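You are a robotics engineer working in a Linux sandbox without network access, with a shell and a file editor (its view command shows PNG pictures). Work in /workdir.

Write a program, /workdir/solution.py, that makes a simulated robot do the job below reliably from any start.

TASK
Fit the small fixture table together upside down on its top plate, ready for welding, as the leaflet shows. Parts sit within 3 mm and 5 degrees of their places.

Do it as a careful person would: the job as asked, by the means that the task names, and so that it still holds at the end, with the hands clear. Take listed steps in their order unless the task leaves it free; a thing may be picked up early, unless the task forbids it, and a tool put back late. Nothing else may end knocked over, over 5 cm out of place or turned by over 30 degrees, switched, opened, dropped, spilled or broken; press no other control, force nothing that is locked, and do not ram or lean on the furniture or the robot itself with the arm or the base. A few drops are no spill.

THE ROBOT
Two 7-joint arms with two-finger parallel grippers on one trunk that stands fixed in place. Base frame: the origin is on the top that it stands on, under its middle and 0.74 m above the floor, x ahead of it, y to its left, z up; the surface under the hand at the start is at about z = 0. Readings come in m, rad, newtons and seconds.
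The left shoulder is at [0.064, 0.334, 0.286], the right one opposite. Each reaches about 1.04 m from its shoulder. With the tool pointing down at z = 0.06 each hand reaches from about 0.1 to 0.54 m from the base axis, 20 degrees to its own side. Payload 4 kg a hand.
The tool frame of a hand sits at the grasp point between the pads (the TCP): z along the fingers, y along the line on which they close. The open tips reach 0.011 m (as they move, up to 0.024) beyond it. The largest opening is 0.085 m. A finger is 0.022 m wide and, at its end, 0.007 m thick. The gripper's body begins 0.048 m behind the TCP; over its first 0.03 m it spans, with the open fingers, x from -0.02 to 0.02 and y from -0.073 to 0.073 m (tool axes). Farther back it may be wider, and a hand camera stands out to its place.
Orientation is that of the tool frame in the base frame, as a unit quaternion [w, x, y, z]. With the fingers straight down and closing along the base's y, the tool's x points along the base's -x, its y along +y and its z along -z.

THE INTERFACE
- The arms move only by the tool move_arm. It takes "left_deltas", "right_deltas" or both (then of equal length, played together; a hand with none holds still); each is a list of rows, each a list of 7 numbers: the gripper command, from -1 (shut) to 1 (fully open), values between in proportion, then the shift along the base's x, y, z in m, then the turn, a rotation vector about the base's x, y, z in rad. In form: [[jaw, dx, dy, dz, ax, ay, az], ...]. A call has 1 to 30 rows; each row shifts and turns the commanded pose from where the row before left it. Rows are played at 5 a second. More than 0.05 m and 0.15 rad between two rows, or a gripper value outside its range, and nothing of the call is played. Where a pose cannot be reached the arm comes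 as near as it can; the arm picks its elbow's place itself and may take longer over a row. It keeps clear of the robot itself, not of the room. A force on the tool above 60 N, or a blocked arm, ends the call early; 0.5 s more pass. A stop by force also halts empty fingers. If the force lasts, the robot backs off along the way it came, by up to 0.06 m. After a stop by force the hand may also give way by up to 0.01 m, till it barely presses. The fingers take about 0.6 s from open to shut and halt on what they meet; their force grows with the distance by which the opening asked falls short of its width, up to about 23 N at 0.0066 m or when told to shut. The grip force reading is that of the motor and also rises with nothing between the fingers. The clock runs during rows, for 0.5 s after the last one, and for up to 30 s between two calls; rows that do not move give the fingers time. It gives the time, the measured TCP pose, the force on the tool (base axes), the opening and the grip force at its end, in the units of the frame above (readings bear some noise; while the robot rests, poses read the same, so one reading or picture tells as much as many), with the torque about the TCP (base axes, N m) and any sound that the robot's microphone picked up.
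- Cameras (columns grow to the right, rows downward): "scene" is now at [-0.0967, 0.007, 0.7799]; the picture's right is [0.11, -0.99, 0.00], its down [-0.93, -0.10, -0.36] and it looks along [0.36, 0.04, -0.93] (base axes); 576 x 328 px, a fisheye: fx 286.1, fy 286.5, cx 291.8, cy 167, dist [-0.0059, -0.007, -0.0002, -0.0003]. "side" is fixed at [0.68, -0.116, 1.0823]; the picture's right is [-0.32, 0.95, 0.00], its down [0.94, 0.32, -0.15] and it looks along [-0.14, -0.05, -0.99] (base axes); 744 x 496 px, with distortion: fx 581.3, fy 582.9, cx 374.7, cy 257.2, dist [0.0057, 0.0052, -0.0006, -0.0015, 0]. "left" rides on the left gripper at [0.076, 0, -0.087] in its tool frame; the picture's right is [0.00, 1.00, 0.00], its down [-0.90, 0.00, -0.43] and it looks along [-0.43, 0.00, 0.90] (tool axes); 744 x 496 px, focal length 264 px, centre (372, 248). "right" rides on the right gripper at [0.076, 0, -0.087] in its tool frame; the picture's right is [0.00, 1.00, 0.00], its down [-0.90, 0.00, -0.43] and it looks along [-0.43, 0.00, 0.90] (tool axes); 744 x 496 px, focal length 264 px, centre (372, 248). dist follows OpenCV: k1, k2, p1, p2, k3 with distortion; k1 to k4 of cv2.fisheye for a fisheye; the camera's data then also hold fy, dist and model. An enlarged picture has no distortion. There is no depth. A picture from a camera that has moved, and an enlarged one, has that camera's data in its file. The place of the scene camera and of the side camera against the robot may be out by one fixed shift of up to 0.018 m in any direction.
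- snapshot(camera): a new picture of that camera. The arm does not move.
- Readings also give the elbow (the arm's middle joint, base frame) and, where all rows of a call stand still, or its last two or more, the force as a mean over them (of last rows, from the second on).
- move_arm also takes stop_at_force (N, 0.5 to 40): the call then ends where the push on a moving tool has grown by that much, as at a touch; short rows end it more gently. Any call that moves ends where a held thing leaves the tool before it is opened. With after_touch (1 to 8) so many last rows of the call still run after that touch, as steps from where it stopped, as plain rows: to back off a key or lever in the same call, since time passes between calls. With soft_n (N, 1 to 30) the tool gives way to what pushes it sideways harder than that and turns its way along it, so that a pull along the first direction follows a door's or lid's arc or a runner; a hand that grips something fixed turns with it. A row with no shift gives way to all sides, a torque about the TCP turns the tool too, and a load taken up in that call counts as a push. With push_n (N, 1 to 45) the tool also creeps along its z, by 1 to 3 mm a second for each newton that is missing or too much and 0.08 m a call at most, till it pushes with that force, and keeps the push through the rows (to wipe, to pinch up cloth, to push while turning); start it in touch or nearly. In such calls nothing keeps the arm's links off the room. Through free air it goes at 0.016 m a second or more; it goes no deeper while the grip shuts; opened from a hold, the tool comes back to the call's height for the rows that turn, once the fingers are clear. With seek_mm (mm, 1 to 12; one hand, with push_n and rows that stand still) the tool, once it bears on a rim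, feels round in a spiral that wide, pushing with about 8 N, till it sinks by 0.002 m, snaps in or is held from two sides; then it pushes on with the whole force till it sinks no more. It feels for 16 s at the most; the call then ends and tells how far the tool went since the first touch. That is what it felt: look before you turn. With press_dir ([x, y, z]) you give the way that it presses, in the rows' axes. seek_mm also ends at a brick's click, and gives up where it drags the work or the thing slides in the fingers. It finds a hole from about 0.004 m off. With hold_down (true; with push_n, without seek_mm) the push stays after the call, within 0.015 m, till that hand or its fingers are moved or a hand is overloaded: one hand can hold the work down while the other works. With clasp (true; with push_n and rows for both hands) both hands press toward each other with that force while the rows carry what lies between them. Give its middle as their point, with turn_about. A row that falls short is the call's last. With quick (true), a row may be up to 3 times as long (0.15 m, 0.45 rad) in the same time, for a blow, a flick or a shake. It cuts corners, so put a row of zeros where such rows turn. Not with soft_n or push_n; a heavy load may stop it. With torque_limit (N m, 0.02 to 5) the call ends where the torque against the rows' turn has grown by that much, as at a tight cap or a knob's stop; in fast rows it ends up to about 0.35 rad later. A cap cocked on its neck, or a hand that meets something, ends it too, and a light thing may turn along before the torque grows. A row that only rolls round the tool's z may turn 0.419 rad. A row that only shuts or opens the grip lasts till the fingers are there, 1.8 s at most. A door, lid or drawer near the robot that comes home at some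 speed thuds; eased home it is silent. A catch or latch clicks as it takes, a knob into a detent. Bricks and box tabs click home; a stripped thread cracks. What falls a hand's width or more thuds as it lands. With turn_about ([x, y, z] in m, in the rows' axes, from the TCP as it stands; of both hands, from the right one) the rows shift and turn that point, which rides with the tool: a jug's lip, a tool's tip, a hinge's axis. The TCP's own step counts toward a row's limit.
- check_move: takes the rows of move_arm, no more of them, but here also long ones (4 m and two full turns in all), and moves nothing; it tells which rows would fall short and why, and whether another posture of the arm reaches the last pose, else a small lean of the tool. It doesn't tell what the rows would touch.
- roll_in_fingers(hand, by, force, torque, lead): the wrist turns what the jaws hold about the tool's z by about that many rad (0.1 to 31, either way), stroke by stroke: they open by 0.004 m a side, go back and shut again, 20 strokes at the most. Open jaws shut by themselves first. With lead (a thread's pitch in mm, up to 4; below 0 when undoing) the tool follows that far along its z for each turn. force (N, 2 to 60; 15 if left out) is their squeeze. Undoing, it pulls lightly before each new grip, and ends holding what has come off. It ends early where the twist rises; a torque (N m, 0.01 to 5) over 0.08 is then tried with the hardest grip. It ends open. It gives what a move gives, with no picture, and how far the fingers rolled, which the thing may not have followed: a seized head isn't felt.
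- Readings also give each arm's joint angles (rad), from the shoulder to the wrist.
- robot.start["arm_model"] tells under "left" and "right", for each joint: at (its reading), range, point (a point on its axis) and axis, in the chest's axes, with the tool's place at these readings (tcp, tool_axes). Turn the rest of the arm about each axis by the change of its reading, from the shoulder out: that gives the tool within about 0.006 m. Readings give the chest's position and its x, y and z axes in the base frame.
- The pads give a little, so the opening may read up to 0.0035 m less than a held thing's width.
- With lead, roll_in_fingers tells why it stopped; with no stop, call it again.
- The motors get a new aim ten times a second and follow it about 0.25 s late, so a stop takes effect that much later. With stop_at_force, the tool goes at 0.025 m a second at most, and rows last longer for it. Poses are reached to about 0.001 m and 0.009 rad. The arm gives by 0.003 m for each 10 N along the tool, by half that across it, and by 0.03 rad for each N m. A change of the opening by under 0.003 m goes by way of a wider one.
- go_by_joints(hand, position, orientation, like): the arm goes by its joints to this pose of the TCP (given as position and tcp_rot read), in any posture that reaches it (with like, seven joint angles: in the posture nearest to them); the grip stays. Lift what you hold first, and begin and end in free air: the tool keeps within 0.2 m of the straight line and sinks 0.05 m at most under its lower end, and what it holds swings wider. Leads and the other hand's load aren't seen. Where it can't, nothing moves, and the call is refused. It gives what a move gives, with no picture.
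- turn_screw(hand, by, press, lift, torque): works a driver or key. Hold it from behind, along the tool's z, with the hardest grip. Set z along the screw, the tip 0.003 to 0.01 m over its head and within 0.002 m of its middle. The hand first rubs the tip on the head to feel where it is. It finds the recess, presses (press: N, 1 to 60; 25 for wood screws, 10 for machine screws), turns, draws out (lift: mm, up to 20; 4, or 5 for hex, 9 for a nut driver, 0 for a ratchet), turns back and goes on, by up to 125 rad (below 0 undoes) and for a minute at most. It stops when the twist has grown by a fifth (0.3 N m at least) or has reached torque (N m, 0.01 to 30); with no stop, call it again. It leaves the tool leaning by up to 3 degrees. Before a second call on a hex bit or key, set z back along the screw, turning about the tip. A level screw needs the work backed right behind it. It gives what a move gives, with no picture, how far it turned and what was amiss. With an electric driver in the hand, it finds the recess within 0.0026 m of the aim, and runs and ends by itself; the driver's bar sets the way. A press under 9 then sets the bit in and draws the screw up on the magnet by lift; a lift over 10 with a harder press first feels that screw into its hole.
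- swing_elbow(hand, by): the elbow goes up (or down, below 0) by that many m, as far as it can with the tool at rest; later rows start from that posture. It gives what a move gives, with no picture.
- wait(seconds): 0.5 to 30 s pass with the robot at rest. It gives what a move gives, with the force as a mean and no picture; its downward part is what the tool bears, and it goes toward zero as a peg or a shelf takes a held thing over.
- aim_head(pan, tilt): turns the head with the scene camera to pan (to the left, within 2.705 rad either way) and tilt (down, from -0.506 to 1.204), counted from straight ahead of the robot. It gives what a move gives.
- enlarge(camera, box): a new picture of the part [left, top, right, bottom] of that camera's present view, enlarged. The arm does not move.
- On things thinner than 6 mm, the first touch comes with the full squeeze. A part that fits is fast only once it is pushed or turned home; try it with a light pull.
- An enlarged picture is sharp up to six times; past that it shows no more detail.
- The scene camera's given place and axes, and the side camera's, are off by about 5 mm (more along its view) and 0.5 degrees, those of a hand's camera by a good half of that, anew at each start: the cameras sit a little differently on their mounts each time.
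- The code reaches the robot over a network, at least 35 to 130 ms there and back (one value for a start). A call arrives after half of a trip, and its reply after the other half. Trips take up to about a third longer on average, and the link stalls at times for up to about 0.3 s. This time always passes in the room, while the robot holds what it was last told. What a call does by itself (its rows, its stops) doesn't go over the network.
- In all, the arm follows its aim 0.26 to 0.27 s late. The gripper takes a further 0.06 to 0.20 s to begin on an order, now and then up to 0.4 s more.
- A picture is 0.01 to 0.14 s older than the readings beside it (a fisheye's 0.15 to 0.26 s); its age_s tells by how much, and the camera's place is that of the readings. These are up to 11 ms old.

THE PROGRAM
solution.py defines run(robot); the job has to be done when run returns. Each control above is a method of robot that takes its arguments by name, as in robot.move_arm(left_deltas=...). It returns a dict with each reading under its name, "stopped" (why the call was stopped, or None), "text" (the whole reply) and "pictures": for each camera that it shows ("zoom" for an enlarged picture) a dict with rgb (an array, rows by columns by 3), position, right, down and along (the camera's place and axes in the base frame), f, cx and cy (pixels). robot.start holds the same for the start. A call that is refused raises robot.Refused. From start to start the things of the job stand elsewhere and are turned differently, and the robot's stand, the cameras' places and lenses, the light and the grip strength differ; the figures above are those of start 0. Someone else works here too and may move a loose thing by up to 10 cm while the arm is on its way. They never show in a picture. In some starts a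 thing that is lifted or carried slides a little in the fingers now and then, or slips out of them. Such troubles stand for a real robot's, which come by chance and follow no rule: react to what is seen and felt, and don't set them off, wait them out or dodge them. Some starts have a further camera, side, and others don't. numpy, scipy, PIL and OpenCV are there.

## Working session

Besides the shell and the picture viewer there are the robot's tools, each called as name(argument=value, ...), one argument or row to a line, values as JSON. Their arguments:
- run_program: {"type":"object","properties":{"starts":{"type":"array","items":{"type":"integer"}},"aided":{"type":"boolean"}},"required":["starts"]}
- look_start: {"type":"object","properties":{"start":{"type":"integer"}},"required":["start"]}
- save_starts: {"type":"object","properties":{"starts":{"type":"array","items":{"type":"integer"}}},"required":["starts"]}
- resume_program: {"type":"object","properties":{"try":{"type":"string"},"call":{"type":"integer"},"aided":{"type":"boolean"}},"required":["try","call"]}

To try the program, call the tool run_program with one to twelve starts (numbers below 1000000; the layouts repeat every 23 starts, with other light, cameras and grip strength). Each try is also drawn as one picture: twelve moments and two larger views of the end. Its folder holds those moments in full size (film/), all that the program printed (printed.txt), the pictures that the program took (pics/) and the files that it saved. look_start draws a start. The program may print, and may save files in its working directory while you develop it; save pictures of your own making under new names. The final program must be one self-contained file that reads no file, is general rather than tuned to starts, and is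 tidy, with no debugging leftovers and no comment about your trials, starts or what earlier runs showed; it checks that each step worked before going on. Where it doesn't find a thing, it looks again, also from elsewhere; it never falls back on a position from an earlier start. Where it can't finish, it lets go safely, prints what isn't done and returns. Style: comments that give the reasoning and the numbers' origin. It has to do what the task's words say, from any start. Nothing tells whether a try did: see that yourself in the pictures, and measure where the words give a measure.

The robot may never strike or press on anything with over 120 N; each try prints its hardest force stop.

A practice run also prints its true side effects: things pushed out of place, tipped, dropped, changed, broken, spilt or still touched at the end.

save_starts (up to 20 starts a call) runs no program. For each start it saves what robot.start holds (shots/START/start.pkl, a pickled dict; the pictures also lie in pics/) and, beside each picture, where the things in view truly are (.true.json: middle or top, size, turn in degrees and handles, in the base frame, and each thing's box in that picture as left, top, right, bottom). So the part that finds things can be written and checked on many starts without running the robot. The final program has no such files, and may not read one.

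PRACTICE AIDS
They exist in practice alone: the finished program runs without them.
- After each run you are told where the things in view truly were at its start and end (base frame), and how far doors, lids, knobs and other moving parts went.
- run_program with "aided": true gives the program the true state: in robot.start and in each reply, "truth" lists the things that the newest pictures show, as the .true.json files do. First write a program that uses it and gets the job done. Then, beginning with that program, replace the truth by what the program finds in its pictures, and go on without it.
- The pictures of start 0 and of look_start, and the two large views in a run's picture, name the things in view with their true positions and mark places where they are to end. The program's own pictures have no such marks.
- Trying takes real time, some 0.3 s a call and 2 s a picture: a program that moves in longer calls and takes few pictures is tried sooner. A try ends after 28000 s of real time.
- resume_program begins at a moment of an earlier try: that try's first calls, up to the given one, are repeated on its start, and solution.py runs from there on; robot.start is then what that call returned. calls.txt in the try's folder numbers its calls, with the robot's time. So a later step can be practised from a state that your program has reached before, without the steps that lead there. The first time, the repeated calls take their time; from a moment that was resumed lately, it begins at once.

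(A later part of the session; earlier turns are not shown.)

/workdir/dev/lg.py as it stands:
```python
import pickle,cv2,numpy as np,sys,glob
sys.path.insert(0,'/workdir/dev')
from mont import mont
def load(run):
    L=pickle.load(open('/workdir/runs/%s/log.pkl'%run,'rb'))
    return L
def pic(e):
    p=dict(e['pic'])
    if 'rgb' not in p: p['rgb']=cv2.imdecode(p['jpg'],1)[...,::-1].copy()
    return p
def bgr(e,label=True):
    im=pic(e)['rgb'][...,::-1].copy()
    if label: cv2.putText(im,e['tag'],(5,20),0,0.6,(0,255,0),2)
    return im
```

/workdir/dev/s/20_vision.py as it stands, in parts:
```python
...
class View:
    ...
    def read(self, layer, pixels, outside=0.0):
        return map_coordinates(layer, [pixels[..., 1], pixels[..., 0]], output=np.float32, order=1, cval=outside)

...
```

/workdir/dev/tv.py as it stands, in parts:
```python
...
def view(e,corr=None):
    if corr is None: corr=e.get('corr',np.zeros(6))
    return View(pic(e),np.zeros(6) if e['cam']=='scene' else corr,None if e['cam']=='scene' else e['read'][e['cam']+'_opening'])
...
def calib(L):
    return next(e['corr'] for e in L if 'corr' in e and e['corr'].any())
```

```bash
cd /workdir && awk '/advance 3/,/advance 4/' runs/017_start3/trace.txt | cut -c1-180 | sed -n 9,45p; echo; awk '/advance 2/,/advance 3/' runs/017_start7/trace.txt | cut -c1-180 | sed -n 9,45p;  echo; awk '/advance 9/,/END/' runs/017_start7/trace.txt | cut -c1-180 | sed -n 9,45p
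```

```text
 209.5 c17 #122    < pick True vs truth [-0.4  0.4 -0. ] yaw 0.3 tilt 7.3/7
 209.5 c17 #122    > seat (0.0000 0.0920 0.0185 y-0.0 t0) True
 214.4 c17 #125     picture 25
 214.4 c17 #125     < track_plate True 0.83 0.99 plate@(0.4495 0.1355 0.0024 y0.2 t0) vs truth [ 0.5 -0.5 -0.6] yaw 0.2 tilt 0.0/0 [ 0.7  1.  13. ]
 217.5 c17 #127       move ['stop_at_force'] pos-aim [-0.7  0.8 -1.6] z 38.6 F [ 0.1 -0.1 -3.2] o 3.9  
 217.5 c17 #127     > work_home (0.4582 0.2275 0.0332 y0.2 t163) 2
 219.6 c17 #129        move ['stop_at_force'] pos-aim [-1.1 -0.4  6.9] z 37.1 F [ 0.2  0.7 -2.9] o 3.9 stopped in row 3 (left hand): the force  
 220.8 c17 #130        move ['push_n'] pos-aim [ 0.8 -0.7 -1.2] z 35.9 F [-0.9 -2.9  2.5] o 3.9  
 221.9 c17 #131        move ['push_n'] pos-aim [ 0.8  2.1 -0.1] z 35.8 F [-1.   1.1  3.3] o 3.9  
 223.5 c17 #132        move ['push_n'] pos-aim [-0.7 -2.2  0. ] z 35.8 F [-2.6 -4.8  3.6] o 3.9  
 225.3 c17 #133        move ['push_n'] pos-aim [1.1 2.2 0. ] z 35.8 F [-1.4  2.4  2.9] o 3.9  
 225.3 c17 #133     < work_home False vs truth [-1.4  0.1 -0.6] yaw -0.6 tilt 0.4/1
 225.3 c17 #133     > grip_anew (0.0000 0.0920 0.0185 y-0.0 t0)
 228.1 c17 #135        move ['stop_at_force'] pos-aim [-0.   1.1  3. ] z 36.9 F [ 0.9  0.3 -3.6] o 3.9 stopped in row 4 (left hand): the force  
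 231.3 c17 #138     < grip_anew None vs truth [-0.6  0.6 -0.2] yaw -0.1 tilt 0.3/0
 233.8 c17 #141     picture 26
 233.8 c17 #141     < track_plate True 0.78 0.89 plate@(0.4496 0.1354 0.0023 y0.0 t0) vs truth [ 0.4 -0.4 -0.7] yaw 0.0 tilt 0.0/0 [ 0.8  1.  12.5]
 237.1 c17 #143       move ['stop_at_force'] pos-aim [ 0.7 -0.3 -0.3] z 40.6 F [ 0.2 -1.  -3.3] o 4.0  
 237.1 c17 #143     > work_home (0.4585 0.2274 0.0339 y0.0 t163) 3
 239.5 c17 #145        move ['stop_at_force'] pos-aim [ 0.6 -0.2  2.2] z 33.1 F [ 0.1  1.1 -2.1] o 4.0 stopped in row 3 (left hand): the force  
 239.5 c17 #145     < work_home True vs truth [-0.1 -0.2 -1. ] yaw -0.1 tilt 0.1/0
 239.5 c17 #145    < seat True 
 239.5 c17 #145    > let_go 0.02
 246.6 c17 #150     picture 27
 246.6 c17 #150    < track_plate True 1.00 1.00 plate@(0.4500 0.1356 0.0023 y0.0 t0) vs truth [ 0.  -0.6 -0.7] yaw 0.0 tilt 0.0/0 [ 0.8  1.  12. ]
 246.6 c17 #150    > check_parts x1
 246.6 c18 #150     < confirm False leg frame@(0.1967 -0.0256 0.0575 y-149.8 t0) 0.10 0.97 (0.1957 -0.0263 0.0563 y-150.3 t0) vs truth [ 0.  -0.5 -0.5] yaw 0.2 tilt 0.1/0
 246.6 c18 #150     > both_sides (0.1967 -0.0256 0.0575 y-149.8 t0) 0.15
 250.5 c18 #153       picture 28
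 253.9 c18 #156       picture 29
 253.9 c18 #156     < measure 0.97 leg frame@(0.1968 -0.0257 0.0576 y-149.8 t0) vs truth [ 0.1 -0.4 -0.4] yaw 0.2 tilt 0.1/0 0.96 0.98
 253.9 c18 #156     < note leg frame@(0.1968 -0.0257 0.0576 y-149.8 t0) loose
 253.9 c18 #156   > advance 4

 146.3 c10 #82    < pick True vs truth [0.1 0.2 0.1] yaw 0.1 tilt 0.2/0
 146.3 c10 #82    > seat (-0.0000 -0.0920 0.0185 y0.0 t0) True
 151.5 c10 #85     picture 15
 151.5 c10 #85     < track_plate True 0.84 0.97 plate@(0.4136 0.2232 0.0024 y45.1 t0) vs truth [-0.1  0.4 -0.6] yaw 0.1 tilt 0.0/0 [0.8 0.9 8.9]
 155.2 c10 #87       move ['stop_at_force'] pos-aim [-0.1  0.7  1.4] z 42.2 F [-1.4 -1.  -3.8] o 4.3 stopped in row 8 (left hand): the force  
 155.2 c10 #87     > grip_anew (-0.0000 -0.0920 0.0185 y0.0 t0)
 158.0 c10 #89        move ['stop_at_force'] pos-aim [ 0.7  0.1 10.2] z 44.1 F [-0.1 -0.7 -3.3] o 4.3 stopped in row 5 (left hand): the force  
 161.5 c10 #92     < grip_anew None vs truth [ 1.4 -0.1 -0.1] yaw 0.0 tilt 0.5/0
 164.1 c11 #95     picture 16
 164.1 c11 #95     < track_plate True 0.89 0.98 plate@(0.4134 0.2230 0.0025 y45.1 t0) vs truth [-0.5  0.4 -0.5] yaw 0.1 tilt 0.0/0 [0.8 0.8 8.5]
 167.4 c11 #97       move ['stop_at_force'] pos-aim [-0.7  1.5 -0.7] z 40.0 F [ 0.6  0.3 -2.7] o 3.9  
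 167.4 c11 #97     > work_home (0.4841 0.1635 0.0337 y45.1 t180) 3
 169.7 c11 #99        move ['stop_at_force'] pos-aim [-0.6 -0.8  5.7] z 36.4 F [-0.7  0.7 -3.1] o 3.9 stopped in row 3 (left hand): the force  
 170.9 c11 #100        move ['push_n'] pos-aim [-0.5 -2.3  0.1] z 36.5 F [-3.  -0.6  3.1] o 3.9  
 172.4 c11 #101        move ['push_n'] pos-aim [-0.4  0.5  0. ] z 36.5 F [-4.1  3.7  3.3] o 3.9  
 173.8 c11 #102        move ['push_n'] pos-aim [-0.8 -2.4  0. ] z 36.5 F [-4.4 -0.6  2.4] o 3.9  
 175.7 c11 #103        move ['push_n'] pos-aim [0.8 2.2 0. ] z 36.5 F [-0.8  6.5  4.1] o 3.9  
 177.3 c11 #104        move ['push_n'] pos-aim [ 0.  -1.2 -2.6] z 33.9 F [-2.1 -1.3 -3.2] o 3.9  
 177.3 c11 #104     < work_home True vs truth [ 1.6 -0.5 -0.9] yaw 0.0 tilt 0.3/0
 177.3 c11 #104    < seat True 
 177.3 c11 #104    > let_go 0.02
 184.1 c11 #109     picture 17
 184.1 c11 #109    < track_plate True 1.00 1.00 plate@(0.4136 0.2232 0.0025 y45.0 t0) vs truth [-0.2  0.5 -0.5] yaw -0.0 tilt 0.0/0 [0.8 0.8 9.3]
 184.1 c11 #109    > check_parts x1
 184.1 c11 #109   > advance 3

 372.9 c18 #236    < pick True vs truth [ 0.6  0.2 -0.3] yaw -0.1 tilt 0.1/0
 372.9 c18 #236    > seat (0.1192 0.0000 0.0600 y-90.0 t0) True
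 378.3 c18 #239     picture 37
 378.3 c18 #239     < track_plate True 0.82 1.00 plate@(0.4134 0.2229 0.0027 y45.0 t0) vs truth [-0.5  0.4 -0.3] yaw 0.0 tilt 0.0/0 [ 1.6  0.8 12.6]
 381.8 c18 #241       move ['stop_at_force'] pos-aim [-0.4 -0.   3.4] z 151.5 F [-0.2 -0.4 -3.4] o 30.1 stopped in row 8 (left hand): the force  
 381.8 c18 #241     > grip_anew (0.1192 0.0000 0.0600 y-90.0 t0)
 386.8 c18 #243        move ['stop_at_force'] pos-aim [1.1 0.3 9.9] z 150.1 F [ 0.5 -0.2 -4.1] o 30.1 stopped in row 11 (left hand): the force 
 390.2 c18 #246     < grip_anew None vs truth [-0.9 -0.3 -0.3] yaw 0.1 tilt 0.2/0
 392.8 c18 #249     picture 38
 392.8 c18 #249     < track_plate True 0.99 1.00 plate@(0.4131 0.2230 0.0028 y44.9 t0) vs truth [-0.7  0.6 -0.2] yaw -0.1 tilt 0.0/0 [ 1.6  0.8 12.1]
 396.5 c18 #251       move ['stop_at_force'] pos-aim [-1.8 -0.4  4.2] z 151.9 F [-0.1  0.5 -4.1] o 30.0 stopped in row 8 (left hand): the force  
 396.5 c18 #251     > grip_anew (0.1192 0.0000 0.0600 y-90.0 t0)
 401.2 c18 #253        move ['stop_at_force'] pos-aim [ 0.3  0.9 11.4] z 151.7 F [ 0.2 -0.8 -1.8] o 30.0 stopped in row 11 (left hand): the force 
 404.6 c18 #256     < grip_anew None vs truth [-1.  -0.4 -0.2] yaw 0.1 tilt 0.5/1
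 407.2 c18 #259     picture 39
 407.2 c19 #259     < track_plate True 0.87 1.00 plate@(0.4132 0.2231 0.0028 y45.1 t0) vs truth [-0.5  0.6 -0.2] yaw 0.1 tilt 0.0/0 [ 1.5  0.8 12. ]
 411.3 c19 #261       move ['stop_at_force'] pos-aim [ 0.8  0.2 -0.4] z 147.1 F [ 0.4 -0.1 -4.2] o 30.0  
 411.3 c19 #261     > work_home (0.4974 0.3075 0.1085 y-44.9 t180) 4
 414.8 c19 #263        move ['stop_at_force'] pos-aim [-0.3 -0.2  2.7] z 108.2 F [-1.  -1.  -0.7] o 30.0  
 414.8 c19 #263     < work_home True vs truth [-1.1 -0.3 -0.5] yaw 0.1 tilt 0.1/0
 414.8 c19 #263    < seat True 
 414.8 c19 #263    > let_go 0.05
 419.9 c19 #268     picture 40
 419.9 c19 #268    < track_plate True 1.00 0.98 plate@(0.4136 0.2230 0.0027 y45.0 t0) vs truth [-0.3  0.3 -0.3] yaw -0.0 tilt 0.0/0 [ 1.2  1.3 20.9]
 419.9 c19 #268    > check_parts x1
 419.9 c19 #268  > withdraw
 421.4 c19 #269  END
```

run_program(
  starts=[0,1,2,4,5,6,8,9,10,11,12,22],
  aided=true,
)

```text
start 0: the program ran to its end; ended at 470 s after 311 calls; force stops 0; side effects: none; picture: runs/018_start0/film.png
truly, at the start (base frame, m): long rib middle [0.702, -0.454, 0.024], turned -135.0 degrees; short rib middle [0.249, -0.058, 0.024], turned -135.0 degrees; long rib middle [0.67, -0.422, 0.024], turned -135.0 degrees; short rib middle [0.217, -0.026, 0.024], turned -135.0 degrees; long rib middle [0.638, -0.39, 0.024], turned -135.0 degrees; short rib middle [0.186, 0.005, 0.024], turned -135.0 degrees; long rib middle [0.606, -0.359, 0.024], turned -135.0 degrees; short rib middle [0.154, 0.037, 0.024], turned -135.0 degrees; red leg frame middle [0.559, -0.111, 0.058], turned 121.0 degrees; red leg frame middle [0.299, 0.136, 0.058], turned 120.0 degrees; leaflet middle [0.294, -0.53, 0.133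], turned 123.0 degrees; slotted top plate middle [0.414, -0.223, 0.003], turned 135.0 degrees
truly, at the end (base frame, m): long rib middle [0.348, -0.288, 0.021], turned 135.0 degrees; short rib middle [0.485, -0.295, 0.021], turned -135.0 degrees; long rib middle [0.479, -0.158, 0.021], turned 135.0 degrees; short rib middle [0.342, -0.151, 0.021], turned -135.0 degrees; long rib middle [0.374, -0.263, 0.021], turned 135.0 degrees; short rib middle [0.51, -0.32, 0.021], turned -135.0 degrees; long rib middle [0.454, -0.183, 0.021], turned 135.0 degrees; short rib middle [0.316, -0.126, 0.021], turned -135.0 degrees; red leg frame middle [0.497, -0.308, 0.063], turned -135.0 degrees; red leg frame middle [0.33, -0.138, 0.063], turned 45.0 degrees; slotted top plate middle [0.414, -0.223, 0.003], turned 135.0 degrees; leaflet middle [0.294, -0.53, 0.133], turned 123.0 degrees
All ten parts are seen at their places.

start 1: the program ran to its end; ended at 541 s after 340 calls; force stops 0; side effects: none; picture: runs/018_start1/film.png
truly, at the start (base frame, m): long rib middle [0.817, 0.175, 0.024], turned -90.0 degrees; short rib middle [0.217, 0.135, 0.024], turned -90.0 degrees; long rib middle [0.772, 0.175, 0.024], turned -90.0 degrees; short rib middle [0.172, 0.135, 0.024], turned -90.0 degrees; long rib middle [0.728, 0.175, 0.024], turned -90.0 degrees; short rib middle [0.127, 0.135, 0.024], turned -90.0 degrees; long rib middle [0.683, 0.175, 0.024], turned -90.0 degrees; short rib middle [0.083, 0.135, 0.024], turned -90.0 degrees; red leg frame middle [0.545, 0.317, 0.058], turned 167.0 degrees; red leg frame middle [0.238, 0.312, 0.058], turned -15.0 degrees; leaflet middle [0.536, -0.139, 0.133], turned -176.0 degrees; slotted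 top plate middle [0.45, 0.135, 0.003], turned -180.0 degrees
truly, at the end (base frame, m): long rib middle [0.45, 0.227, 0.021], turned 180.0 degrees; short rib middle [0.349, 0.135, 0.021], turned -90.0 degrees; long rib middle [0.45, 0.043, 0.021], turned 0.0 degrees; short rib middle [0.552, 0.135, 0.021], turned -90.0 degrees; long rib middle [0.45, 0.191, 0.021], turned 0.0 degrees; short rib middle [0.313, 0.135, 0.021], turned -90.0 degrees; long rib middle [0.45, 0.078, 0.021], turned 0.0 degrees; short rib middle [0.587, 0.135, 0.021], turned 90.0 degrees; red leg frame middle [0.331, 0.135, 0.063], turned 90.0 degrees; red leg frame middle [0.569, 0.135, 0.063], turned -90.0 degrees; slotted top plate middle [0.45, 0.135, 0.003], turned -180.0 degrees; leaflet middle [0.536, -0.139, 0.133], turned -176.0 degrees
All ten parts are seen at their places.

start 2: the program ran to its end; ended at 268 s after 162 calls; force stops 0; side effects: none; picture: runs/018_start2/film.png
truly, at the start (base frame, m): long rib middle [0.817, 0.175, 0.024], turned -90.0 degrees; short rib middle [0.217, 0.135, 0.024], turned -90.0 degrees; long rib middle [0.772, 0.175, 0.024], turned -90.0 degrees; short rib middle [0.172, 0.135, 0.024], turned -90.0 degrees; long rib middle [0.727, 0.175, 0.024], turned -90.0 degrees; short rib middle [0.127, 0.135, 0.024], turned -90.0 degrees; long rib middle [0.682, 0.175, 0.024], turned -90.0 degrees; short rib middle [0.082, 0.135, 0.024], turned -90.0 degrees; red leg frame middle [0.527, 0.341, 0.058], turned 163.0 degrees; red leg frame middle [0.233, 0.323, 0.058], turned 161.0 degrees; leaflet middle [0.381, -0.136, 0.133], turned 170.0 degrees; slotted top plate middle [0.45, 0.135, 0.003], turned -180.0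 degrees
truly, at the end (base frame, m): long rib middle [0.45, 0.043, 0.021], turned -180.0 degrees; short rib middle [0.217, 0.135, 0.024], turned -90.0 degrees; long rib middle [0.45, 0.192, 0.021], turned -180.0 degrees; short rib middle [0.172, 0.135, 0.024], turned -90.0 degrees; long rib middle [0.45, 0.079, 0.021], turned 0.0 degrees; short rib middle [0.127, 0.135, 0.024], turned -90.0 degrees; long rib middle [0.642, 0.173, 0.005], turned -88.0 degrees; short rib middle [0.082, 0.135, 0.024], turned -90.0 degrees; red leg frame middle [0.527, 0.341, 0.058], turned 163.0 degrees; red leg frame middle [0.233, 0.323, 0.058], turned 161.0 degrees; slotted top plate middle [0.45, 0.135, 0.003], turned -180.0 degrees; leaflet middle [0.381, -0.136, 0.133], turned 170.0 degrees
Not done: no long rib can be gripped. Not fitted: long rib, short rib, short rib, short rib, short rib, leg frame, leg frame.

start 4: the program ran to its end; ended at 396 s after 238 calls; force stops 0; side effects: none; picture: runs/018_start4/film.png
truly, at the start (base frame, m): long rib middle [0.817, 0.175, 0.024], turned -90.0 degrees; short rib middle [0.217, 0.135, 0.024], turned -90.0 degrees; long rib middle [0.772, 0.175, 0.024], turned -90.0 degrees; short rib middle [0.172, 0.135, 0.024], turned -90.0 degrees; long rib middle [0.728, 0.175, 0.024], turned -90.0 degrees; short rib middle [0.127, 0.135, 0.024], turned -90.0 degrees; long rib middle [0.683, 0.175, 0.024], turned -90.0 degrees; short rib middle [0.083, 0.135, 0.024], turned -90.0 degrees; red leg frame middle [0.503, 0.317, 0.058], turned 178.0 degrees; red leg frame middle [0.226, 0.281, 0.058], turned 174.0 degrees; leaflet middle [0.452, -0.182, 0.133], turned -169.0 degrees; slotted top plate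 middle [0.45, 0.135, 0.003], turned -180.0 degrees
truly, at the end (base frame, m): long rib middle [0.45, 0.227, 0.021], turned 180.0 degrees; short rib middle [0.349, 0.135, 0.021], turned -90.0 degrees; long rib middle [0.45, 0.043, 0.021], turned 0.0 degrees; short rib middle [0.552, 0.135, 0.021], turned -90.0 degrees; long rib middle [0.45, 0.191, 0.021], turned 0.0 degrees; short rib middle [0.313, 0.135, 0.021], turned -90.0 degrees; long rib middle [0.45, 0.078, 0.021], turned 0.0 degrees; short rib middle [0.587, 0.135, 0.021], turned -90.0 degrees; red leg frame middle [0.331, 0.134, 0.063], turned 90.0 degrees; red leg frame middle [0.57, 0.134, 0.063], turned 90.0 degrees; slotted top plate middle [0.45, 0.135, 0.003], turned 180.0 degrees; leaflet middle [0.452, -0.182, 0.133], turned -169.0 degrees
All ten parts are seen at their places.

start 5: the program ran to its end; ended at 643 s after 367 calls; force stops 0; side effects: none; picture: runs/018_start5/film.png
truly, at the start (base frame, m): long rib middle [0.817, 0.175, 0.024], turned -90.0 degrees; short rib middle [0.217, 0.135, 0.024], turned -90.0 degrees; long rib middle [0.772, 0.175, 0.024], turned -90.0 degrees; short rib middle [0.172, 0.135, 0.024], turned -90.0 degrees; long rib middle [0.727, 0.175, 0.024], turned -90.0 degrees; short rib middle [0.127, 0.135, 0.024], turned -90.0 degrees; long rib middle [0.682, 0.175, 0.024], turned -90.0 degrees; short rib middle [0.082, 0.135, 0.024], turned -90.0 degrees; red leg frame middle [0.556, 0.289, 0.058], turned -12.0 degrees; red leg frame middle [0.311, 0.312, 0.058], turned -29.0 degrees; leaflet middle [0.526, -0.116, 0.133], turned -173.0 degrees; slotted top plate middle [0.45, 0.135, 0.003], turned -180.0 degrees
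truly, at the end (base frame, m): long rib middle [0.817, 0.175, 0.024], turned -90.0 degrees; short rib middle [0.217, 0.135, 0.024], turned -90.0 degrees; long rib middle [0.772, 0.175, 0.024], turned -90.0 degrees; short rib middle [0.172, 0.135, 0.024], turned -90.0 degrees; long rib middle [0.451, 0.18, 0.025], turned 0.0 degrees; short rib middle [0.127, 0.135, 0.024], turned -90.0 degrees; long rib middle [0.45, 0.079, 0.021], turned 0.0 degrees; short rib middle [0.082, 0.135, 0.024], turned -90.0 degrees; red leg frame middle [0.513, 0.334, 0.058], turned 0.0 degrees; red leg frame middle [0.295, 0.342, 0.058], turned 0.0 degrees; slotted top plate middle [0.45, 0.135, 0.003], turned 180.0 degrees
Not done: a part is lost. Not fitted: long rib, long rib, long rib, short rib, short rib, short rib, short rib, leg frame, leg frame.

start 6: the program ran to its end; ended at 656 s after 386 calls; force stops 0; side effects: none; picture: runs/018_start6/film.png
truly, at the start (base frame, m): long rib middle [0.817, 0.175, 0.024], turned -90.0 degrees; short rib middle [0.217, 0.135, 0.024], turned -90.0 degrees; long rib middle [0.772, 0.175, 0.024], turned -90.0 degrees; short rib middle [0.172, 0.135, 0.024], turned -90.0 degrees; long rib middle [0.727, 0.175, 0.024], turned -90.0 degrees; short rib middle [0.127, 0.135, 0.024], turned -90.0 degrees; long rib middle [0.682, 0.175, 0.024], turned -90.0 degrees; short rib middle [0.082, 0.135, 0.024], turned -90.0 degrees; red leg frame middle [0.538, 0.317, 0.058], turned 158.0 degrees; red leg frame middle [0.276, 0.301, 0.058], turned -164.0 degrees; leaflet middle [0.492, -0.154, 0.133], turned -171.0 degrees; slotted top plate middle [0.45, 0.135, 0.003], turned -180.0 degrees
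truly, at the end (base frame, m): long rib middle [0.45, 0.227, 0.021], turned -180.0 degrees; short rib middle [0.217, 0.135, 0.024], turned -90.0 degrees; long rib middle [0.45, 0.043, 0.021], turned 0.0 degrees; short rib middle [0.172, 0.135, 0.024], turned -90.0 degrees; long rib middle [0.446, 0.181, 0.025], turned 0.0 degrees; short rib middle [0.127, 0.135, 0.024], turned -90.0 degrees; long rib middle [0.45, 0.078, 0.021], turned 0.0 degrees; short rib middle [0.082, 0.135, 0.024], turned -90.0 degrees; red leg frame middle [0.538, 0.317, 0.058], turned 158.0 degrees; red leg frame middle [0.276, 0.301, 0.058], turned -164.0 degrees; slotted top plate middle [0.45, 0.135, 0.003], turned -180.0 degrees; leaflet middle [0.492, -0.154, 0.133], turned -171.0 degrees
Not done: a long rib does not go into its place. Not fitted: long rib, short rib, short rib, short rib, short rib, leg frame, leg frame.

start 8: the program ran to its end; ended at 99 s after 53 calls; force stops 0; side effects: none; picture: runs/018_start8/film.png
truly, at the start (base frame, m): long rib middle [0.817, 0.175, 0.024], turned -90.0 degrees; short rib middle [0.217, 0.135, 0.024], turned -90.0 degrees; long rib middle [0.772, 0.175, 0.024], turned -90.0 degrees; short rib middle [0.172, 0.135, 0.024], turned -90.0 degrees; long rib middle [0.727, 0.175, 0.024], turned -90.0 degrees; short rib middle [0.127, 0.135, 0.024], turned -90.0 degrees; long rib middle [0.682, 0.175, 0.024], turned -90.0 degrees; short rib middle [0.082, 0.135, 0.024], turned -90.0 degrees; red leg frame middle [0.47, 0.356, 0.058], turned 178.0 degrees; red leg frame middle [0.361, 0.29, 0.058], turned -172.0 degrees; leaflet middle [0.367, -0.143, 0.133], turned 168.0 degrees; slotted top plate middle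 [0.45, 0.135, 0.003], turned -180.0 degrees
truly, at the end (base frame, m): long rib middle [0.817, 0.175, 0.024], turned -90.0 degrees; short rib middle [0.217, 0.135, 0.024], turned -90.0 degrees; long rib middle [0.772, 0.175, 0.024], turned -90.0 degrees; short rib middle [0.172, 0.135, 0.024], turned -90.0 degrees; long rib middle [0.727, 0.175, 0.024], turned -90.0 degrees; short rib middle [0.127, 0.135, 0.024], turned -90.0 degrees; long rib middle [0.682, 0.175, 0.024], turned -90.0 degrees; short rib middle [0.082, 0.135, 0.024], turned -90.0 degrees; red leg frame middle [0.47, 0.356, 0.058], turned 178.0 degrees; red leg frame middle [0.361, 0.29, 0.058], turned -172.0 degrees; leaflet middle [0.367, -0.143, 0.133], turned 168.0 degrees; slotted top plate middle [0.45, 0.135, 0.003], turned -180.0 degrees
Not done: a short rib was not found. Not fitted: long rib, long rib, long rib, long rib, short rib, short rib, short rib, short rib, leg frame, leg frame.

start 9: the program ran to its end; ended at 116 s after 58 calls; force stops 0; side effects: none; picture: runs/018_start9/film.png
truly, at the start (base frame, m): long rib middle [0.817, 0.175, 0.024], turned -90.0 degrees; short rib middle [0.217, 0.135, 0.024], turned -90.0 degrees; long rib middle [0.772, 0.175, 0.024], turned -90.0 degrees; short rib middle [0.172, 0.135, 0.024], turned -90.0 degrees; long rib middle [0.727, 0.175, 0.024], turned -90.0 degrees; short rib middle [0.127, 0.135, 0.024], turned -90.0 degrees; long rib middle [0.682, 0.175, 0.024], turned -90.0 degrees; short rib middle [0.082, 0.135, 0.024], turned -90.0 degrees; red leg frame middle [0.55, 0.298, 0.058], turned 171.0 degrees; red leg frame middle [0.24, 0.33, 0.058], turned 169.0 degrees; leaflet middle [0.546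, -0.158, 0.133], turned -174.0 degrees; slotted top plate middle [0.45, 0.135, 0.003], turned -180.0 degrees
truly, at the end (base frame, m): long rib middle [0.817, 0.175, 0.024], turned -90.0 degrees; short rib middle [0.217, 0.135, 0.024], turned -90.0 degrees; long rib middle [0.772, 0.175, 0.024], turned -90.0 degrees; short rib middle [0.172, 0.135, 0.024], turned -90.0 degrees; long rib middle [0.727, 0.175, 0.024], turned -90.0 degrees; short rib middle [0.127, 0.135, 0.024], turned -90.0 degrees; long rib middle [0.502, 0.133, 0.007], turned -90.0 degrees; short rib middle [0.082, 0.135, 0.024], turned -90.0 degrees; red leg frame middle [0.55, 0.344, 0.058], turned -180.0 degrees; red leg frame middle [0.24, 0.33, 0.058], turned 169.0 degrees; slotted top plate middle [0.45, 0.135, 0.003], turned 180.0 degrees; leaflet middle [0.546, -0.158, 0.133], turned -174.0 degrees
Not done: no long rib can be gripped. Not fitted: long rib, long rib, long rib, long rib, short rib, short rib, short rib, short rib, leg frame, leg frame.

start 10: the program ran to its end; ended at 396 s after 226 calls; force stops 0; side effects: none; picture: runs/018_start10/film.png
truly, at the start (base frame, m): long rib middle [0.817, 0.175, 0.024], turned -90.0 degrees; short rib middle [0.217, 0.135, 0.024], turned -90.0 degrees; long rib middle [0.772, 0.175, 0.024], turned -90.0 degrees; short rib middle [0.172, 0.135, 0.024], turned -90.0 degrees; long rib middle [0.728, 0.175, 0.024], turned -90.0 degrees; short rib middle [0.127, 0.135, 0.024], turned -90.0 degrees; long rib middle [0.683, 0.175, 0.024], turned -90.0 degrees; short rib middle [0.083, 0.135, 0.024], turned -90.0 degrees; red leg frame middle [0.547, 0.32, 0.058], turned 162.0 degrees; red leg frame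 middle [0.284, 0.344, 0.058], turned -178.0 degrees; leaflet middle [0.357, -0.174, 0.133], turned 169.0 degrees; slotted top plate middle [0.45, 0.135, 0.003], turned -180.0 degrees
truly, at the end (base frame, m): long rib middle [0.45, 0.043, 0.021], turned -180.0 degrees; short rib middle [0.217, 0.135, 0.024], turned -90.0 degrees; long rib middle [0.45, 0.192, 0.021], turned 180.0 degrees; short rib middle [0.172, 0.135, 0.024], turned -90.0 degrees; long rib middle [0.45, 0.101, 0.007], turned 1.0 degrees; short rib middle [0.127, 0.135, 0.024], turned -90.0 degrees; long rib middle [0.45, 0.078, 0.021], turned 0.0 degrees; short rib middle [0.083, 0.135, 0.024], turned -90.0 degrees; red leg frame middle [0.605, 0.337, 0.058], turned 180.0 degrees; red leg frame middle [0.284, 0.344, 0.058], turned -178.0 degrees; slotted top plate middle [0.45, 0.135, 0.003], turned 180.0 degrees; leaflet middle [0.357, -0.174, 0.133], turned 169.0 degrees
Not done: no long rib can be gripped. Not fitted: long rib, short rib, short rib, short rib, short rib, leg frame, leg frame.

start 11: the program ran to its end; ended at 571 s after 341 calls; force stops 0; side effects: none; picture: runs/018_start11/film.png
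truly, at the start (base frame, m): long rib middle [0.817, 0.175, 0.024], turned -90.0 degrees; short rib middle [0.217, 0.135, 0.024], turned -90.0 degrees; long rib middle [0.772, 0.175, 0.024], turned -90.0 degrees; short rib middle [0.172, 0.135, 0.024], turned -90.0 degrees; long rib middle [0.727, 0.175, 0.024], turned -90.0 degrees; short rib middle [0.127, 0.135, 0.024], turned -90.0 degrees; long rib middle [0.682, 0.175, 0.024], turned -90.0 degrees; short rib middle [0.082, 0.135, 0.024], turned -90.0 degrees; red leg frame middle [0.642, 0.19, 0.058], turned 89.0 degrees; red leg frame middle [0.239, 0.303, 0.058], turned 13.0 degrees; leaflet middle [0.565, -0.142, 0.133], turned -174.0 degrees; slotted top plate middle [0.45, 0.135, 0.003], turned -180.0 degrees
truly, at the end (base frame, m): long rib middle [0.45, 0.227, 0.021], turned 0.0 degrees; short rib middle [0.348, 0.135, 0.021], turned -90.0 degrees; long rib middle [0.45, 0.043, 0.021], turned 0.0 degrees; short rib middle [0.551, 0.135, 0.021], turned -90.0 degrees; long rib middle [0.45, 0.191, 0.021], turned 0.0 degrees; short rib middle [0.313, 0.135, 0.021], turned -90.0 degrees; long rib middle [0.45, 0.078, 0.021], turned 0.0 degrees; short rib middle [0.587, 0.135, 0.021], turned -90.0 degrees; red leg frame middle [0.33, 0.134, 0.063], turned 90.0 degrees; red leg frame middle [0.57, 0.135, 0.063], turned -90.0 degrees; slotted top plate middle [0.45, 0.135, 0.003], turned -180.0 degrees; leaflet middle [0.565, -0.142, 0.133], turned -174.0 degrees
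All ten parts are seen at their places.

start 12: the program ran to its end; ended at 244 s after 148 calls; force stops 0; side effects: none; picture: runs/018_start12/film.png
truly, at the start (base frame, m): long rib middle [0.817, 0.175, 0.024], turned -90.0 degrees; short rib middle [0.217, 0.135, 0.024], turned -90.0 degrees; long rib middle [0.772, 0.175, 0.024], turned -90.0 degrees; short rib middle [0.172, 0.135, 0.024], turned -90.0 degrees; long rib middle [0.727, 0.175, 0.024], turned -90.0 degrees; short rib middle [0.127, 0.135, 0.024], turned -90.0 degrees; long rib middle [0.682, 0.175, 0.024], turned -90.0 degrees; short rib middle [0.082, 0.135, 0.024], turned -90.0 degrees; red leg frame middle [0.495, 0.28, 0.058], turned 180.0 degrees; red leg frame middle [0.251, 0.341, 0.058], turned -178.0 degrees; leaflet middle [0.559, -0.145, 0.133], turned 163.0 degrees; slotted top plate middle [0.45, 0.135, 0.003], turned -180.0 degrees
truly, at the end (base frame, m): long rib middle [0.45, 0.227, 0.021], turned -180.0 degrees; short rib middle [0.349, 0.135, 0.021], turned -90.0 degrees; long rib middle [0.45, 0.043, 0.021], turned 0.0 degrees; short rib middle [0.172, 0.135, 0.024], turned -90.0 degrees; long rib middle [0.45, 0.192, 0.021], turned 0.0 degrees; short rib middle [0.127, 0.135, 0.024], turned -90.0 degrees; long rib middle [0.45, 0.078, 0.021], turned 0.0 degrees; short rib middle [0.082, 0.135, 0.024], turned -90.0 degrees; red leg frame middle [0.495, 0.326, 0.058], turned 180.0 degrees; red leg frame middle [0.251, 0.341, 0.058], turned -178.0 degrees; slotted top plate middle [0.45, 0.135, 0.003], turned -180.0 degrees
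Not done: no short rib can be gripped. Not fitted: short rib, short rib, short rib, short rib, leg frame, leg frame.

start 22: the program ran to its end; ended at 389 s after 230 calls; force stops 0; side effects: none; picture: runs/018_start22/film.png
truly, at the start (base frame, m): long rib middle [0.817, 0.175, 0.024], turned -90.0 degrees; short rib middle [0.217, 0.135, 0.024], turned -90.0 degrees; long rib middle [0.772, 0.175, 0.024], turned -90.0 degrees; short rib middle [0.172, 0.135, 0.024], turned -90.0 degrees; long rib middle [0.728, 0.175, 0.024], turned -90.0 degrees; short rib middle [0.127, 0.135, 0.024], turned -90.0 degrees; long rib middle [0.683, 0.175, 0.024], turned -90.0 degrees; short rib middle [0.083, 0.135, 0.024], turned -90.0 degrees; red leg frame middle [0.376, 0.327, 0.058], turned 31.0 degrees; red leg frame middle [0.254, 0.248, 0.058], turned 89.0 degrees; leaflet middle [0.348, -0.156, 0.133], turned -171.0 degrees; slotted top plate middle [0.45, 0.135, 0.003], turned -180.0 degrees
truly, at the end (base frame, m): long rib middle [0.45, 0.227, 0.021], turned -180.0 degrees; short rib middle [0.349, 0.135, 0.021], turned -90.0 degrees; long rib middle [0.45, 0.043, 0.021], turned 0.0 degrees; short rib middle [0.552, 0.135, 0.021], turned 90.0 degrees; long rib middle [0.45, 0.191, 0.021], turned 0.0 degrees; short rib middle [0.313, 0.135, 0.021], turned 90.0 degrees; long rib middle [0.45, 0.079, 0.021], turned 0.0 degrees; short rib middle [0.587, 0.135, 0.021], turned -90.0 degrees; red leg frame middle [0.331, 0.134, 0.063], turned -90.0 degrees; red leg frame middle [0.569, 0.134, 0.063], turned 90.0 degrees; slotted top plate middle [0.45, 0.135, 0.003], turned -180.0 degrees; leaflet middle [0.348, -0.156, 0.133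], turned -171.0 degrees
All ten parts are seen at their places.
```

```bash
cd /workdir; python dev/brief.py 018
```

```text
018_start0 noview#16 | 0#25 aside | 0#36 w4F anew w0 | 1#71 w4 | 2#94 w0 | 3#113 w4 | 4#136 w0 | 5#155 w1 | 6#176 w0 | 7#195 w4F anew w5 | 8#238 w0 | 9#257 w4F anew w6F anew w0 END t470.3 cpu22
018_start1 | 0#28 w2 | 1#49 w0 | 2#68 !!advance Dropped() [([0.817, 0.175, 0.024], -90.0, 0), ([0.72, 0.155, 0.02], -83.0, 90), #76 LOST#77 fallenT | 2#86 anew w0 | 3#120 w0 | 4#139 w4F anew w1 | 5#176 w0 | 6#195 w4F anew w0 | 7#230 !!advance Dropped() [([0.349, 0.135, 0.021], -90.0, 0), ([0.552, 0.135, 0.021], -90.0, 0),#238 LOST#239 fallenT | 7#248 aside | 7#263 anew w4 | 8#301 w0 | 9#320 w0 END t540.9 cpu38
018_start2 | 0#28 !!advance Dropped() [([0.817, 0.175, 0.024], -90.0, 0), ([0.772, 0.175, 0.024], -90.0, 0),#36 LOST#37 fallenT | 0#46 !!advance Dropped() [([0.817, 0.175, 0.024], -90.0, 0), ([0.772, 0.175, 0.024], -90.0, 0),#54 LOST#55 fallenT | 0#64 anew w5 | 1#99 anew anew w0 | 2#138 w4 | 3#161 !!advance GiveUp('no long rib can be gripped') []#161 !!assemble GiveUp('no long rib can be gripped') #161 END t267.8 cpu33
018_start4 | 0#28 w0 | 1#47 w3 | 2#69 w4 | 3#92 anew w1 | 4#122 w1 | 5#142 w0 | 6#161 w0 | 7#180 w0 | 8#199 w0 | 9#218 w0 END t396.1 cpu26
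018_start5 | 0#28 aside | 0#39 aside | 0#50 w0 | 1#69 !!advance Dropped() [([0.817, 0.175, 0.024], -90.0, 0), ([0.772, 0.175, 0.024], -90.0, 0),#77 LOST#78 fallenT | 1#87 anew w6F anew !!advance Dropped() [([0.817, 0.175, 0.024], -90.0, 0), ([0.772, 0.175, 0.024], -90.0, 0),#128 LOST#129 fallenF fallenF fallenF fallenF fallenF fallenF fallenF fallenF fallenF fallenF fallenF fallenF fallenF fallenF !!assemble GiveUp('a part is lost') #366 END t643.3 cpu161
018_start6 | 0#28 w0 | 1#47 w0 | 2#66 w1 | 3#86 w4F anew w5 doubt LOST#133 fallenF fallenF fallenF fallenF fallenF fallenF noview#244 fallenF noview#253 fallenF fallenF fallenT | 1#280 anew w6F anew w8F anew w10F anew w12F anew !!advance GiveUp('a long rib does not go into its place') [([0.45, 0.227, 0.021], -180.0, #382 !!assemble GiveUp('a long rib does not go into its place') #382 END t655.5 cpu105
018_start8 !!survey GiveUp('a short rib was not found') #52 END t99.0 cpu20
018_start9 | 0#28 aside | 0#39 !!advance Dropped() [([0.817, 0.175, 0.024], -90.0, 0), ([0.772, 0.175, 0.024], -90.0, 0),#47 LOST#48 fallenT | 0#57 !!advance GiveUp('no long rib can be gripped') []#57 !!assemble GiveUp('no long rib can be gripped') #57 END t115.6 cpu18
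018_start10 | 0#28 anew !!advance Dropped() [([0.817, 0.175, 0.024], -90.0, 0), ([0.772, 0.175, 0.024], -90.0, 0),#46 LOST#47 fallenF fallenF fallenF fallenF fallenF fallenT | 0#128 aside | 0#139 anew w1 | 1#169 w4F anew w1 | 2#205 w1 | 3#225 !!advance GiveUp('no long rib can be gripped') []#225 !!assemble GiveUp('no long rib can be gripped') #225 END t395.9 cpu72
018_start11 | 0#28 aside !!advance Dropped() [([0.63, 0.211, 0.058], 99.0, 0), ([0.239, 0.303, 0.058], 13.0, 0)]#36 LOST#37 fallenT | 0#46 aside | 0#57 w1 | 1#77 w0 | 2#96 w0 | 3#115 !!advance Dropped() [([0.806, 0.175, 0.02], -88.0, 90), ([0.45, 0.043, 0.021], 0.0, 0), ([#123 LOST#124 fallenT | 3#133 !!advance Dropped() [([0.832, 0.178, 0.014], -70.0, 90), ([0.45, 0.043, 0.021], 0.0, 0), (#146 LOST#147 JOINTS#153 fallenT | 3#159 aside | 3#174 anew w0 | 4#209 w0 | 5#228 w0 | 6#247 w1 | 7#267 w4F anew w0 | 8#302 w0 | 9#321 w0 END t571.3 cpu43
018_start12 | 0#28 aside | 0#39 w2 | 1#60 w1 | 2#80 w4 | 3#103 w0 | 4#122 w0 doubt | 4#147 !!advance GiveUp('no short rib can be gripped') []#147 !!assemble GiveUp('no short rib can be gripped') #147 END t244.4 cpu23
018_start22 | 0#28 aside | 0#39 w0 | 1#58 w0 | 2#77 w0 | 3#96 w0 | 4#115 w0 | 5#134 w0 | 6#153 w0 | 7#172 w0 | 8#191 w0 | 9#210 w0 END t389.1 cpu26
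```

```bash
cd /workdir && for s in 1 2 5 9 10 11; do echo "== $s"; grep -B5 "! advance Dropped" runs/018_start$s/trace.txt | grep -v "^--" | grep -v "! seat\|! travel\|! set_down\|> seat" | cut -c1-250; done
```

```text
== 1
 131.7 c16 #75    < pick True vs truth [-0.4 -1.2 21.9] yaw -0.1 tilt 3.2/2
 135.2 c16 #76        move [] pos-aim [181.5  72.3  78.7] z 194.6 F [-0.4 -0.2  0.8] o 0.0 stopped in row 12 (left hand): the held  ['heard: thud', 'stopped in row 12 (left hand): the held thing left the tool; the commanded pose is now the']
 135.2 c16 #76    ! advance Dropped() [([0.817, 0.175, 0.024], -90.0, 0), ([0.72, 0.155, 0.02], -83.0, 90), ([0.45, 0.191, 0.021], 0.0, 0), ([0.45, 0.078, 0.021], 0.0, 0)]
 376.6 c30 #237    < pick True vs truth [-0.9 -0.1 -0.5] yaw -0.4 tilt 0.1/0
 379.6 c30 #238        move [] pos-aim [  -0.2 -208.3    2. ] z 117.5 F [ 0.1 -0.5 -0.5] o 0.0 stopped in row 12 (left hand): the held  ['stopped in row 12 (left hand): the held thing left the tool; the commanded pose is now the']
 379.6 c30 #238    ! advance Dropped() [([0.349, 0.135, 0.021], -90.0, 0), ([0.552, 0.135, 0.021], -90.0, 0), ([0.313, 0.135, 0.021], -90.0, 0), ([0.216, 0.134, 0.02], -90.0, 90)]
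== 2
  69.3 c13 #35    < pick True vs truth [ 0.8 -0.   0.1] yaw 0.2 tilt 0.1/0
  72.0 c13 #36        move [] pos-aim [192.7  75.8  80.5] z 195.4 F [ 0.7 -0.3  0.3] o 0.0 stopped in row 9 (left hand): the held t ['heard: thud', 'stopped in row 9 (left hand): the held thing left the tool; the commanded pose is now the ']
  72.0 c13 #36    ! advance Dropped() [([0.817, 0.175, 0.024], -90.0, 0), ([0.772, 0.175, 0.024], -90.0, 0), ([0.727, 0.175, 0.024], -90.0, 0), ([0.642, 0.173, 0.005], -88.0, 99)]
 102.3 c20 #53    < pick True vs truth [ 0.  -0.2  0. ] yaw -0.2 tilt 0.0/0
 105.4 c21 #54        move [] pos-aim [198.2  64.2  77.8] z 193.6 F [-0.5 -0.3  1. ] o 0.0 stopped in row 10 (left hand): the held  ['heard: thud', 'stopped in row 10 (left hand): the held thing left the tool; the commanded pose is now the']
 105.4 c21 #54    ! advance Dropped() [([0.817, 0.175, 0.024], -90.0, 0), ([0.772, 0.175, 0.024], -90.0, 0), ([0.732, 0.176, 0.034], -91.0, 0), ([0.642, 0.173, 0.005], -88.0, 99)]
== 5
 131.8 c13 #76      < route legs 5 height 0.119 cpu 0.3
 134.0 c13 #77        move [] pos-aim [196.1 -37.3  -0.6] z 115.2 F [-0.7  0.3 -0.8] o 0.1 stopped in row 7 (left hand): the held t ['stopped in row 7 (left hand): the held thing left the tool; the commanded pose is now the ']
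 134.0 c13 #77    ! advance Dropped() [([0.817, 0.175, 0.024], -90.0, 0), ([0.772, 0.175, 0.024], -90.0, 0), ([0.716, 0.176, 0.02], -90.0, 90), ([0.45, 0.079, 0.021], 0.0, 0)]
 206.3 c21 #122     > grip_anew (0.0000 0.0565 0.0185 y-0.0 t0)
 209.2 c21 #124        move ['stop_at_force'] pos-aim [ 0.8 -0.6  3. ] z 36.9 F [ 0.4 -0.4 -2.7] o 4.0 stopped in row 4 (left hand): the force  
 212.3 c21 #127     < grip_anew None vs truth [-3.1 -0.5 -0.1] yaw 0.0 tilt 0.1/0
 213.7 c21 #128    ! advance Dropped() [([0.817, 0.175, 0.024], -90.0, 0), ([0.772, 0.175, 0.024], -90.0, 0), ([0.451, 0.18, 0.025], 0.0, 1), ([0.45, 0.079, 0.021], 0.0, 0)]
== 9
  92.3 c12 #46      < route legs 5 height 0.088 cpu 0.2
  95.5 c12 #47        move [] pos-aim [ -7.8 -87.  -27.5] z 88.8 F [ 1.   0.1 -0.4] o 0.0 stopped in row 12 (left hand): the held  ['stopped in row 12 (left hand): the held thing left the tool; the commanded pose is now the']
  95.5 c12 #47    ! advance Dropped() [([0.817, 0.175, 0.024], -90.0, 0), ([0.772, 0.175, 0.024], -90.0, 0), ([0.727, 0.175, 0.024], -90.0, 0), ([0.502, 0.133, 0.007], -90.0, 90)]
== 10
  83.3 c13 #40     > grip_anew (0.0000 -0.0565 0.0185 y0.0 t0)
  87.0 c13 #42        move ['stop_at_force'] pos-aim [-0.5  0.2 27.6] z 61.3 F [-0.3  0.9 -2.7] o 4.0 stopped in row 5 (left hand): the force  
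  91.1 c13 #45     < grip_anew None vs truth [ 0.3  0.4 -0.3] yaw -0.1 tilt 0.2/0
  92.7 c13 #46    ! advance Dropped() [([0.817, 0.175, 0.024], -90.0, 0), ([0.772, 0.175, 0.024], -90.0, 0), ([0.728, 0.175, 0.024], -90.0, 0), ([0.45, 0.088, 0.025], 0.0, 0)]
== 11
  68.9 c11 #35    < pick True vs truth [-1.   0.5  0.2] yaw -0.6 tilt 0.1/0
  68.9 c11 #35    > set_down (0.5511 0.3252 0.0575 y0.0 t0) 0.05
  71.4 c12 #36        move [] pos-aim [ 50.7 -73.9  17.4] z 155.0 F [-0.3  0.6 -0.3] o 0.0 stopped in row 10 (left hand): the held  ['stopped in row 10 (left hand): the held thing left the tool; the commanded pose is now the']
  71.4 c12 #36    ! advance Dropped() [([0.63, 0.211, 0.058], 99.0, 0), ([0.239, 0.303, 0.058], 13.0, 0)]
 213.7 c23 #122    < pick True vs truth [ 0.2 -0.  -0.5] yaw 0.1 tilt 7.4/8
 215.8 c23 #123        move [] pos-aim [288.4 -34.7  -8.4] z 105.5 F [-0.9  0.1 -0.7] o 0.0 stopped in row 7 (left hand): the held t ['stopped in row 7 (left hand): the held thing left the tool; the commanded pose is now the ']
 215.8 c23 #123    ! advance Dropped() [([0.806, 0.175, 0.02], -88.0, 90), ([0.45, 0.043, 0.021], 0.0, 0), ([0.45, 0.191, 0.021], 0.0, 0), ([0.45, 0.079, 0.021], 0.0, 0)]
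 244.0 c29 #139     < measure 0.91 long rib@(0.8059 0.1753 0.0196 y91.7 t90) vs truth [-0.3 -0.1 -0.4] yaw -0.3 tilt 89.8/90 0.89 0.97 0.79
 244.0 c29 #139    < inspect True 
 244.0 c29 #139    > pick long rib@(0.8059 0.1753 0.0196 y91.7 t90) [top cost 7.00 tool-tilt 50 roll 50]
 250.9 c29 #141       move ['stop_at_force'] pos-aim [-0.9 -1.6 -1.1] z 31.8 F [ 1.5 -0.9  2.8] o 30.0  
 257.2 c29 #146     ! pick Dropped() 
 257.2 c29 #146    ! advance Dropped() [([0.832, 0.178, 0.014], -70.0, 90), ([0.45, 0.043, 0.021], 0.0, 0), ([0.45, 0.191, 0.021], 0.0, 0), ([0.45, 0.079, 0.021], 0.0, 0)]
```

```bash
cd /workdir && grep -A40 "find_standing short" runs/018_start8/trace.txt | cut -c1-170 | head -50; cat > /tmp/t.py <<'E'
exec(open('/workdir/dev/tv.py').read())
L=load('018_start8')
ims=[]
for k in (1,2,8,9):
    e=L[k]; v=view(e,calib(L)); im=np.clip(v.rgb[...,::-1],0,255).astype('u1')
    ims.append(np.hstack([im,cv2.cvtColor(np.uint8(255*v.mask['steel']),8)]))
cv2.imwrite('/tmp/a.png',np.vstack(ims))
E
python /tmp/t.py
```

```text
  50.3 c9 #28   > find_standing short rib
  50.3 c11 #28     < measure 0.75 short rib@(0.1719 0.1352 0.0239 y90.0 t1) vs truth [-0.2 -0.1 -0.1] yaw -0.0 tilt 0.9/0 0.73 0.82 0.60
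  50.3 c11 #28     < measure 0.62 short rib@(0.1269 0.1353 0.0240 y89.9 t1) vs truth [-0.3 -0.1  0. ] yaw -0.1 tilt 1.1/0 0.61 0.78 0.38
  50.3 c13 #28     < measure 0.98 short rib@(0.2148 0.1353 0.0240 y89.9 t8) vs truth [-0.3 -2.2  0. ] yaw -0.1 tilt 8.2/0 0.98 0.97 1.00
  50.3 c14 #28     < measure 0.61 short rib@(0.1269 0.1354 0.0240 y90.0 t1) vs truth [-0.4 -0.1  0. ] yaw -0.0 tilt 1.3/0 0.58 0.74 0.36
  68.2 c15 #31     picture 8
  68.2 c15 #31     < measure 0.63 short rib@(0.0765 0.1404 0.0241 y90.0 t6) vs truth [-5.4 -5.5  0.1] yaw -0.0 tilt 5.5/0 0.63 0.68 0.55
  68.2 c15 #31     < measure 1.00 short rib@(0.1254 0.1352 0.0240 y89.9 t6) vs truth [-0.2 -1.6  0. ] yaw -0.1 tilt 6.2/0 1.00 1.00 1.00
  68.2 c16 #31     < measure 0.57 short rib@(-0.0691 -0.0232 0.0240 y47.8 t1) vs truth [ 158.2 -151.1    0. ] yaw -42.2 tilt 1.3/0 0.50 0.68 0.34
  72.0 c16 #34     picture 9
  77.0 c16 #37     picture 10
  80.5 c17 #40     picture 11
  85.0 c17 #43     picture 12
  88.9 c18 #46     picture 13
  92.6 c19 #49     picture 14
  97.3 c19 #52     picture 15
  97.3 c20 #52    ! find_standing GiveUp('a short rib was not found') 
  97.3 c20 #52   ! survey GiveUp('a short rib was not found') 
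  97.3 c20 #52  > withdraw
  99.0 c20 #53  END
```

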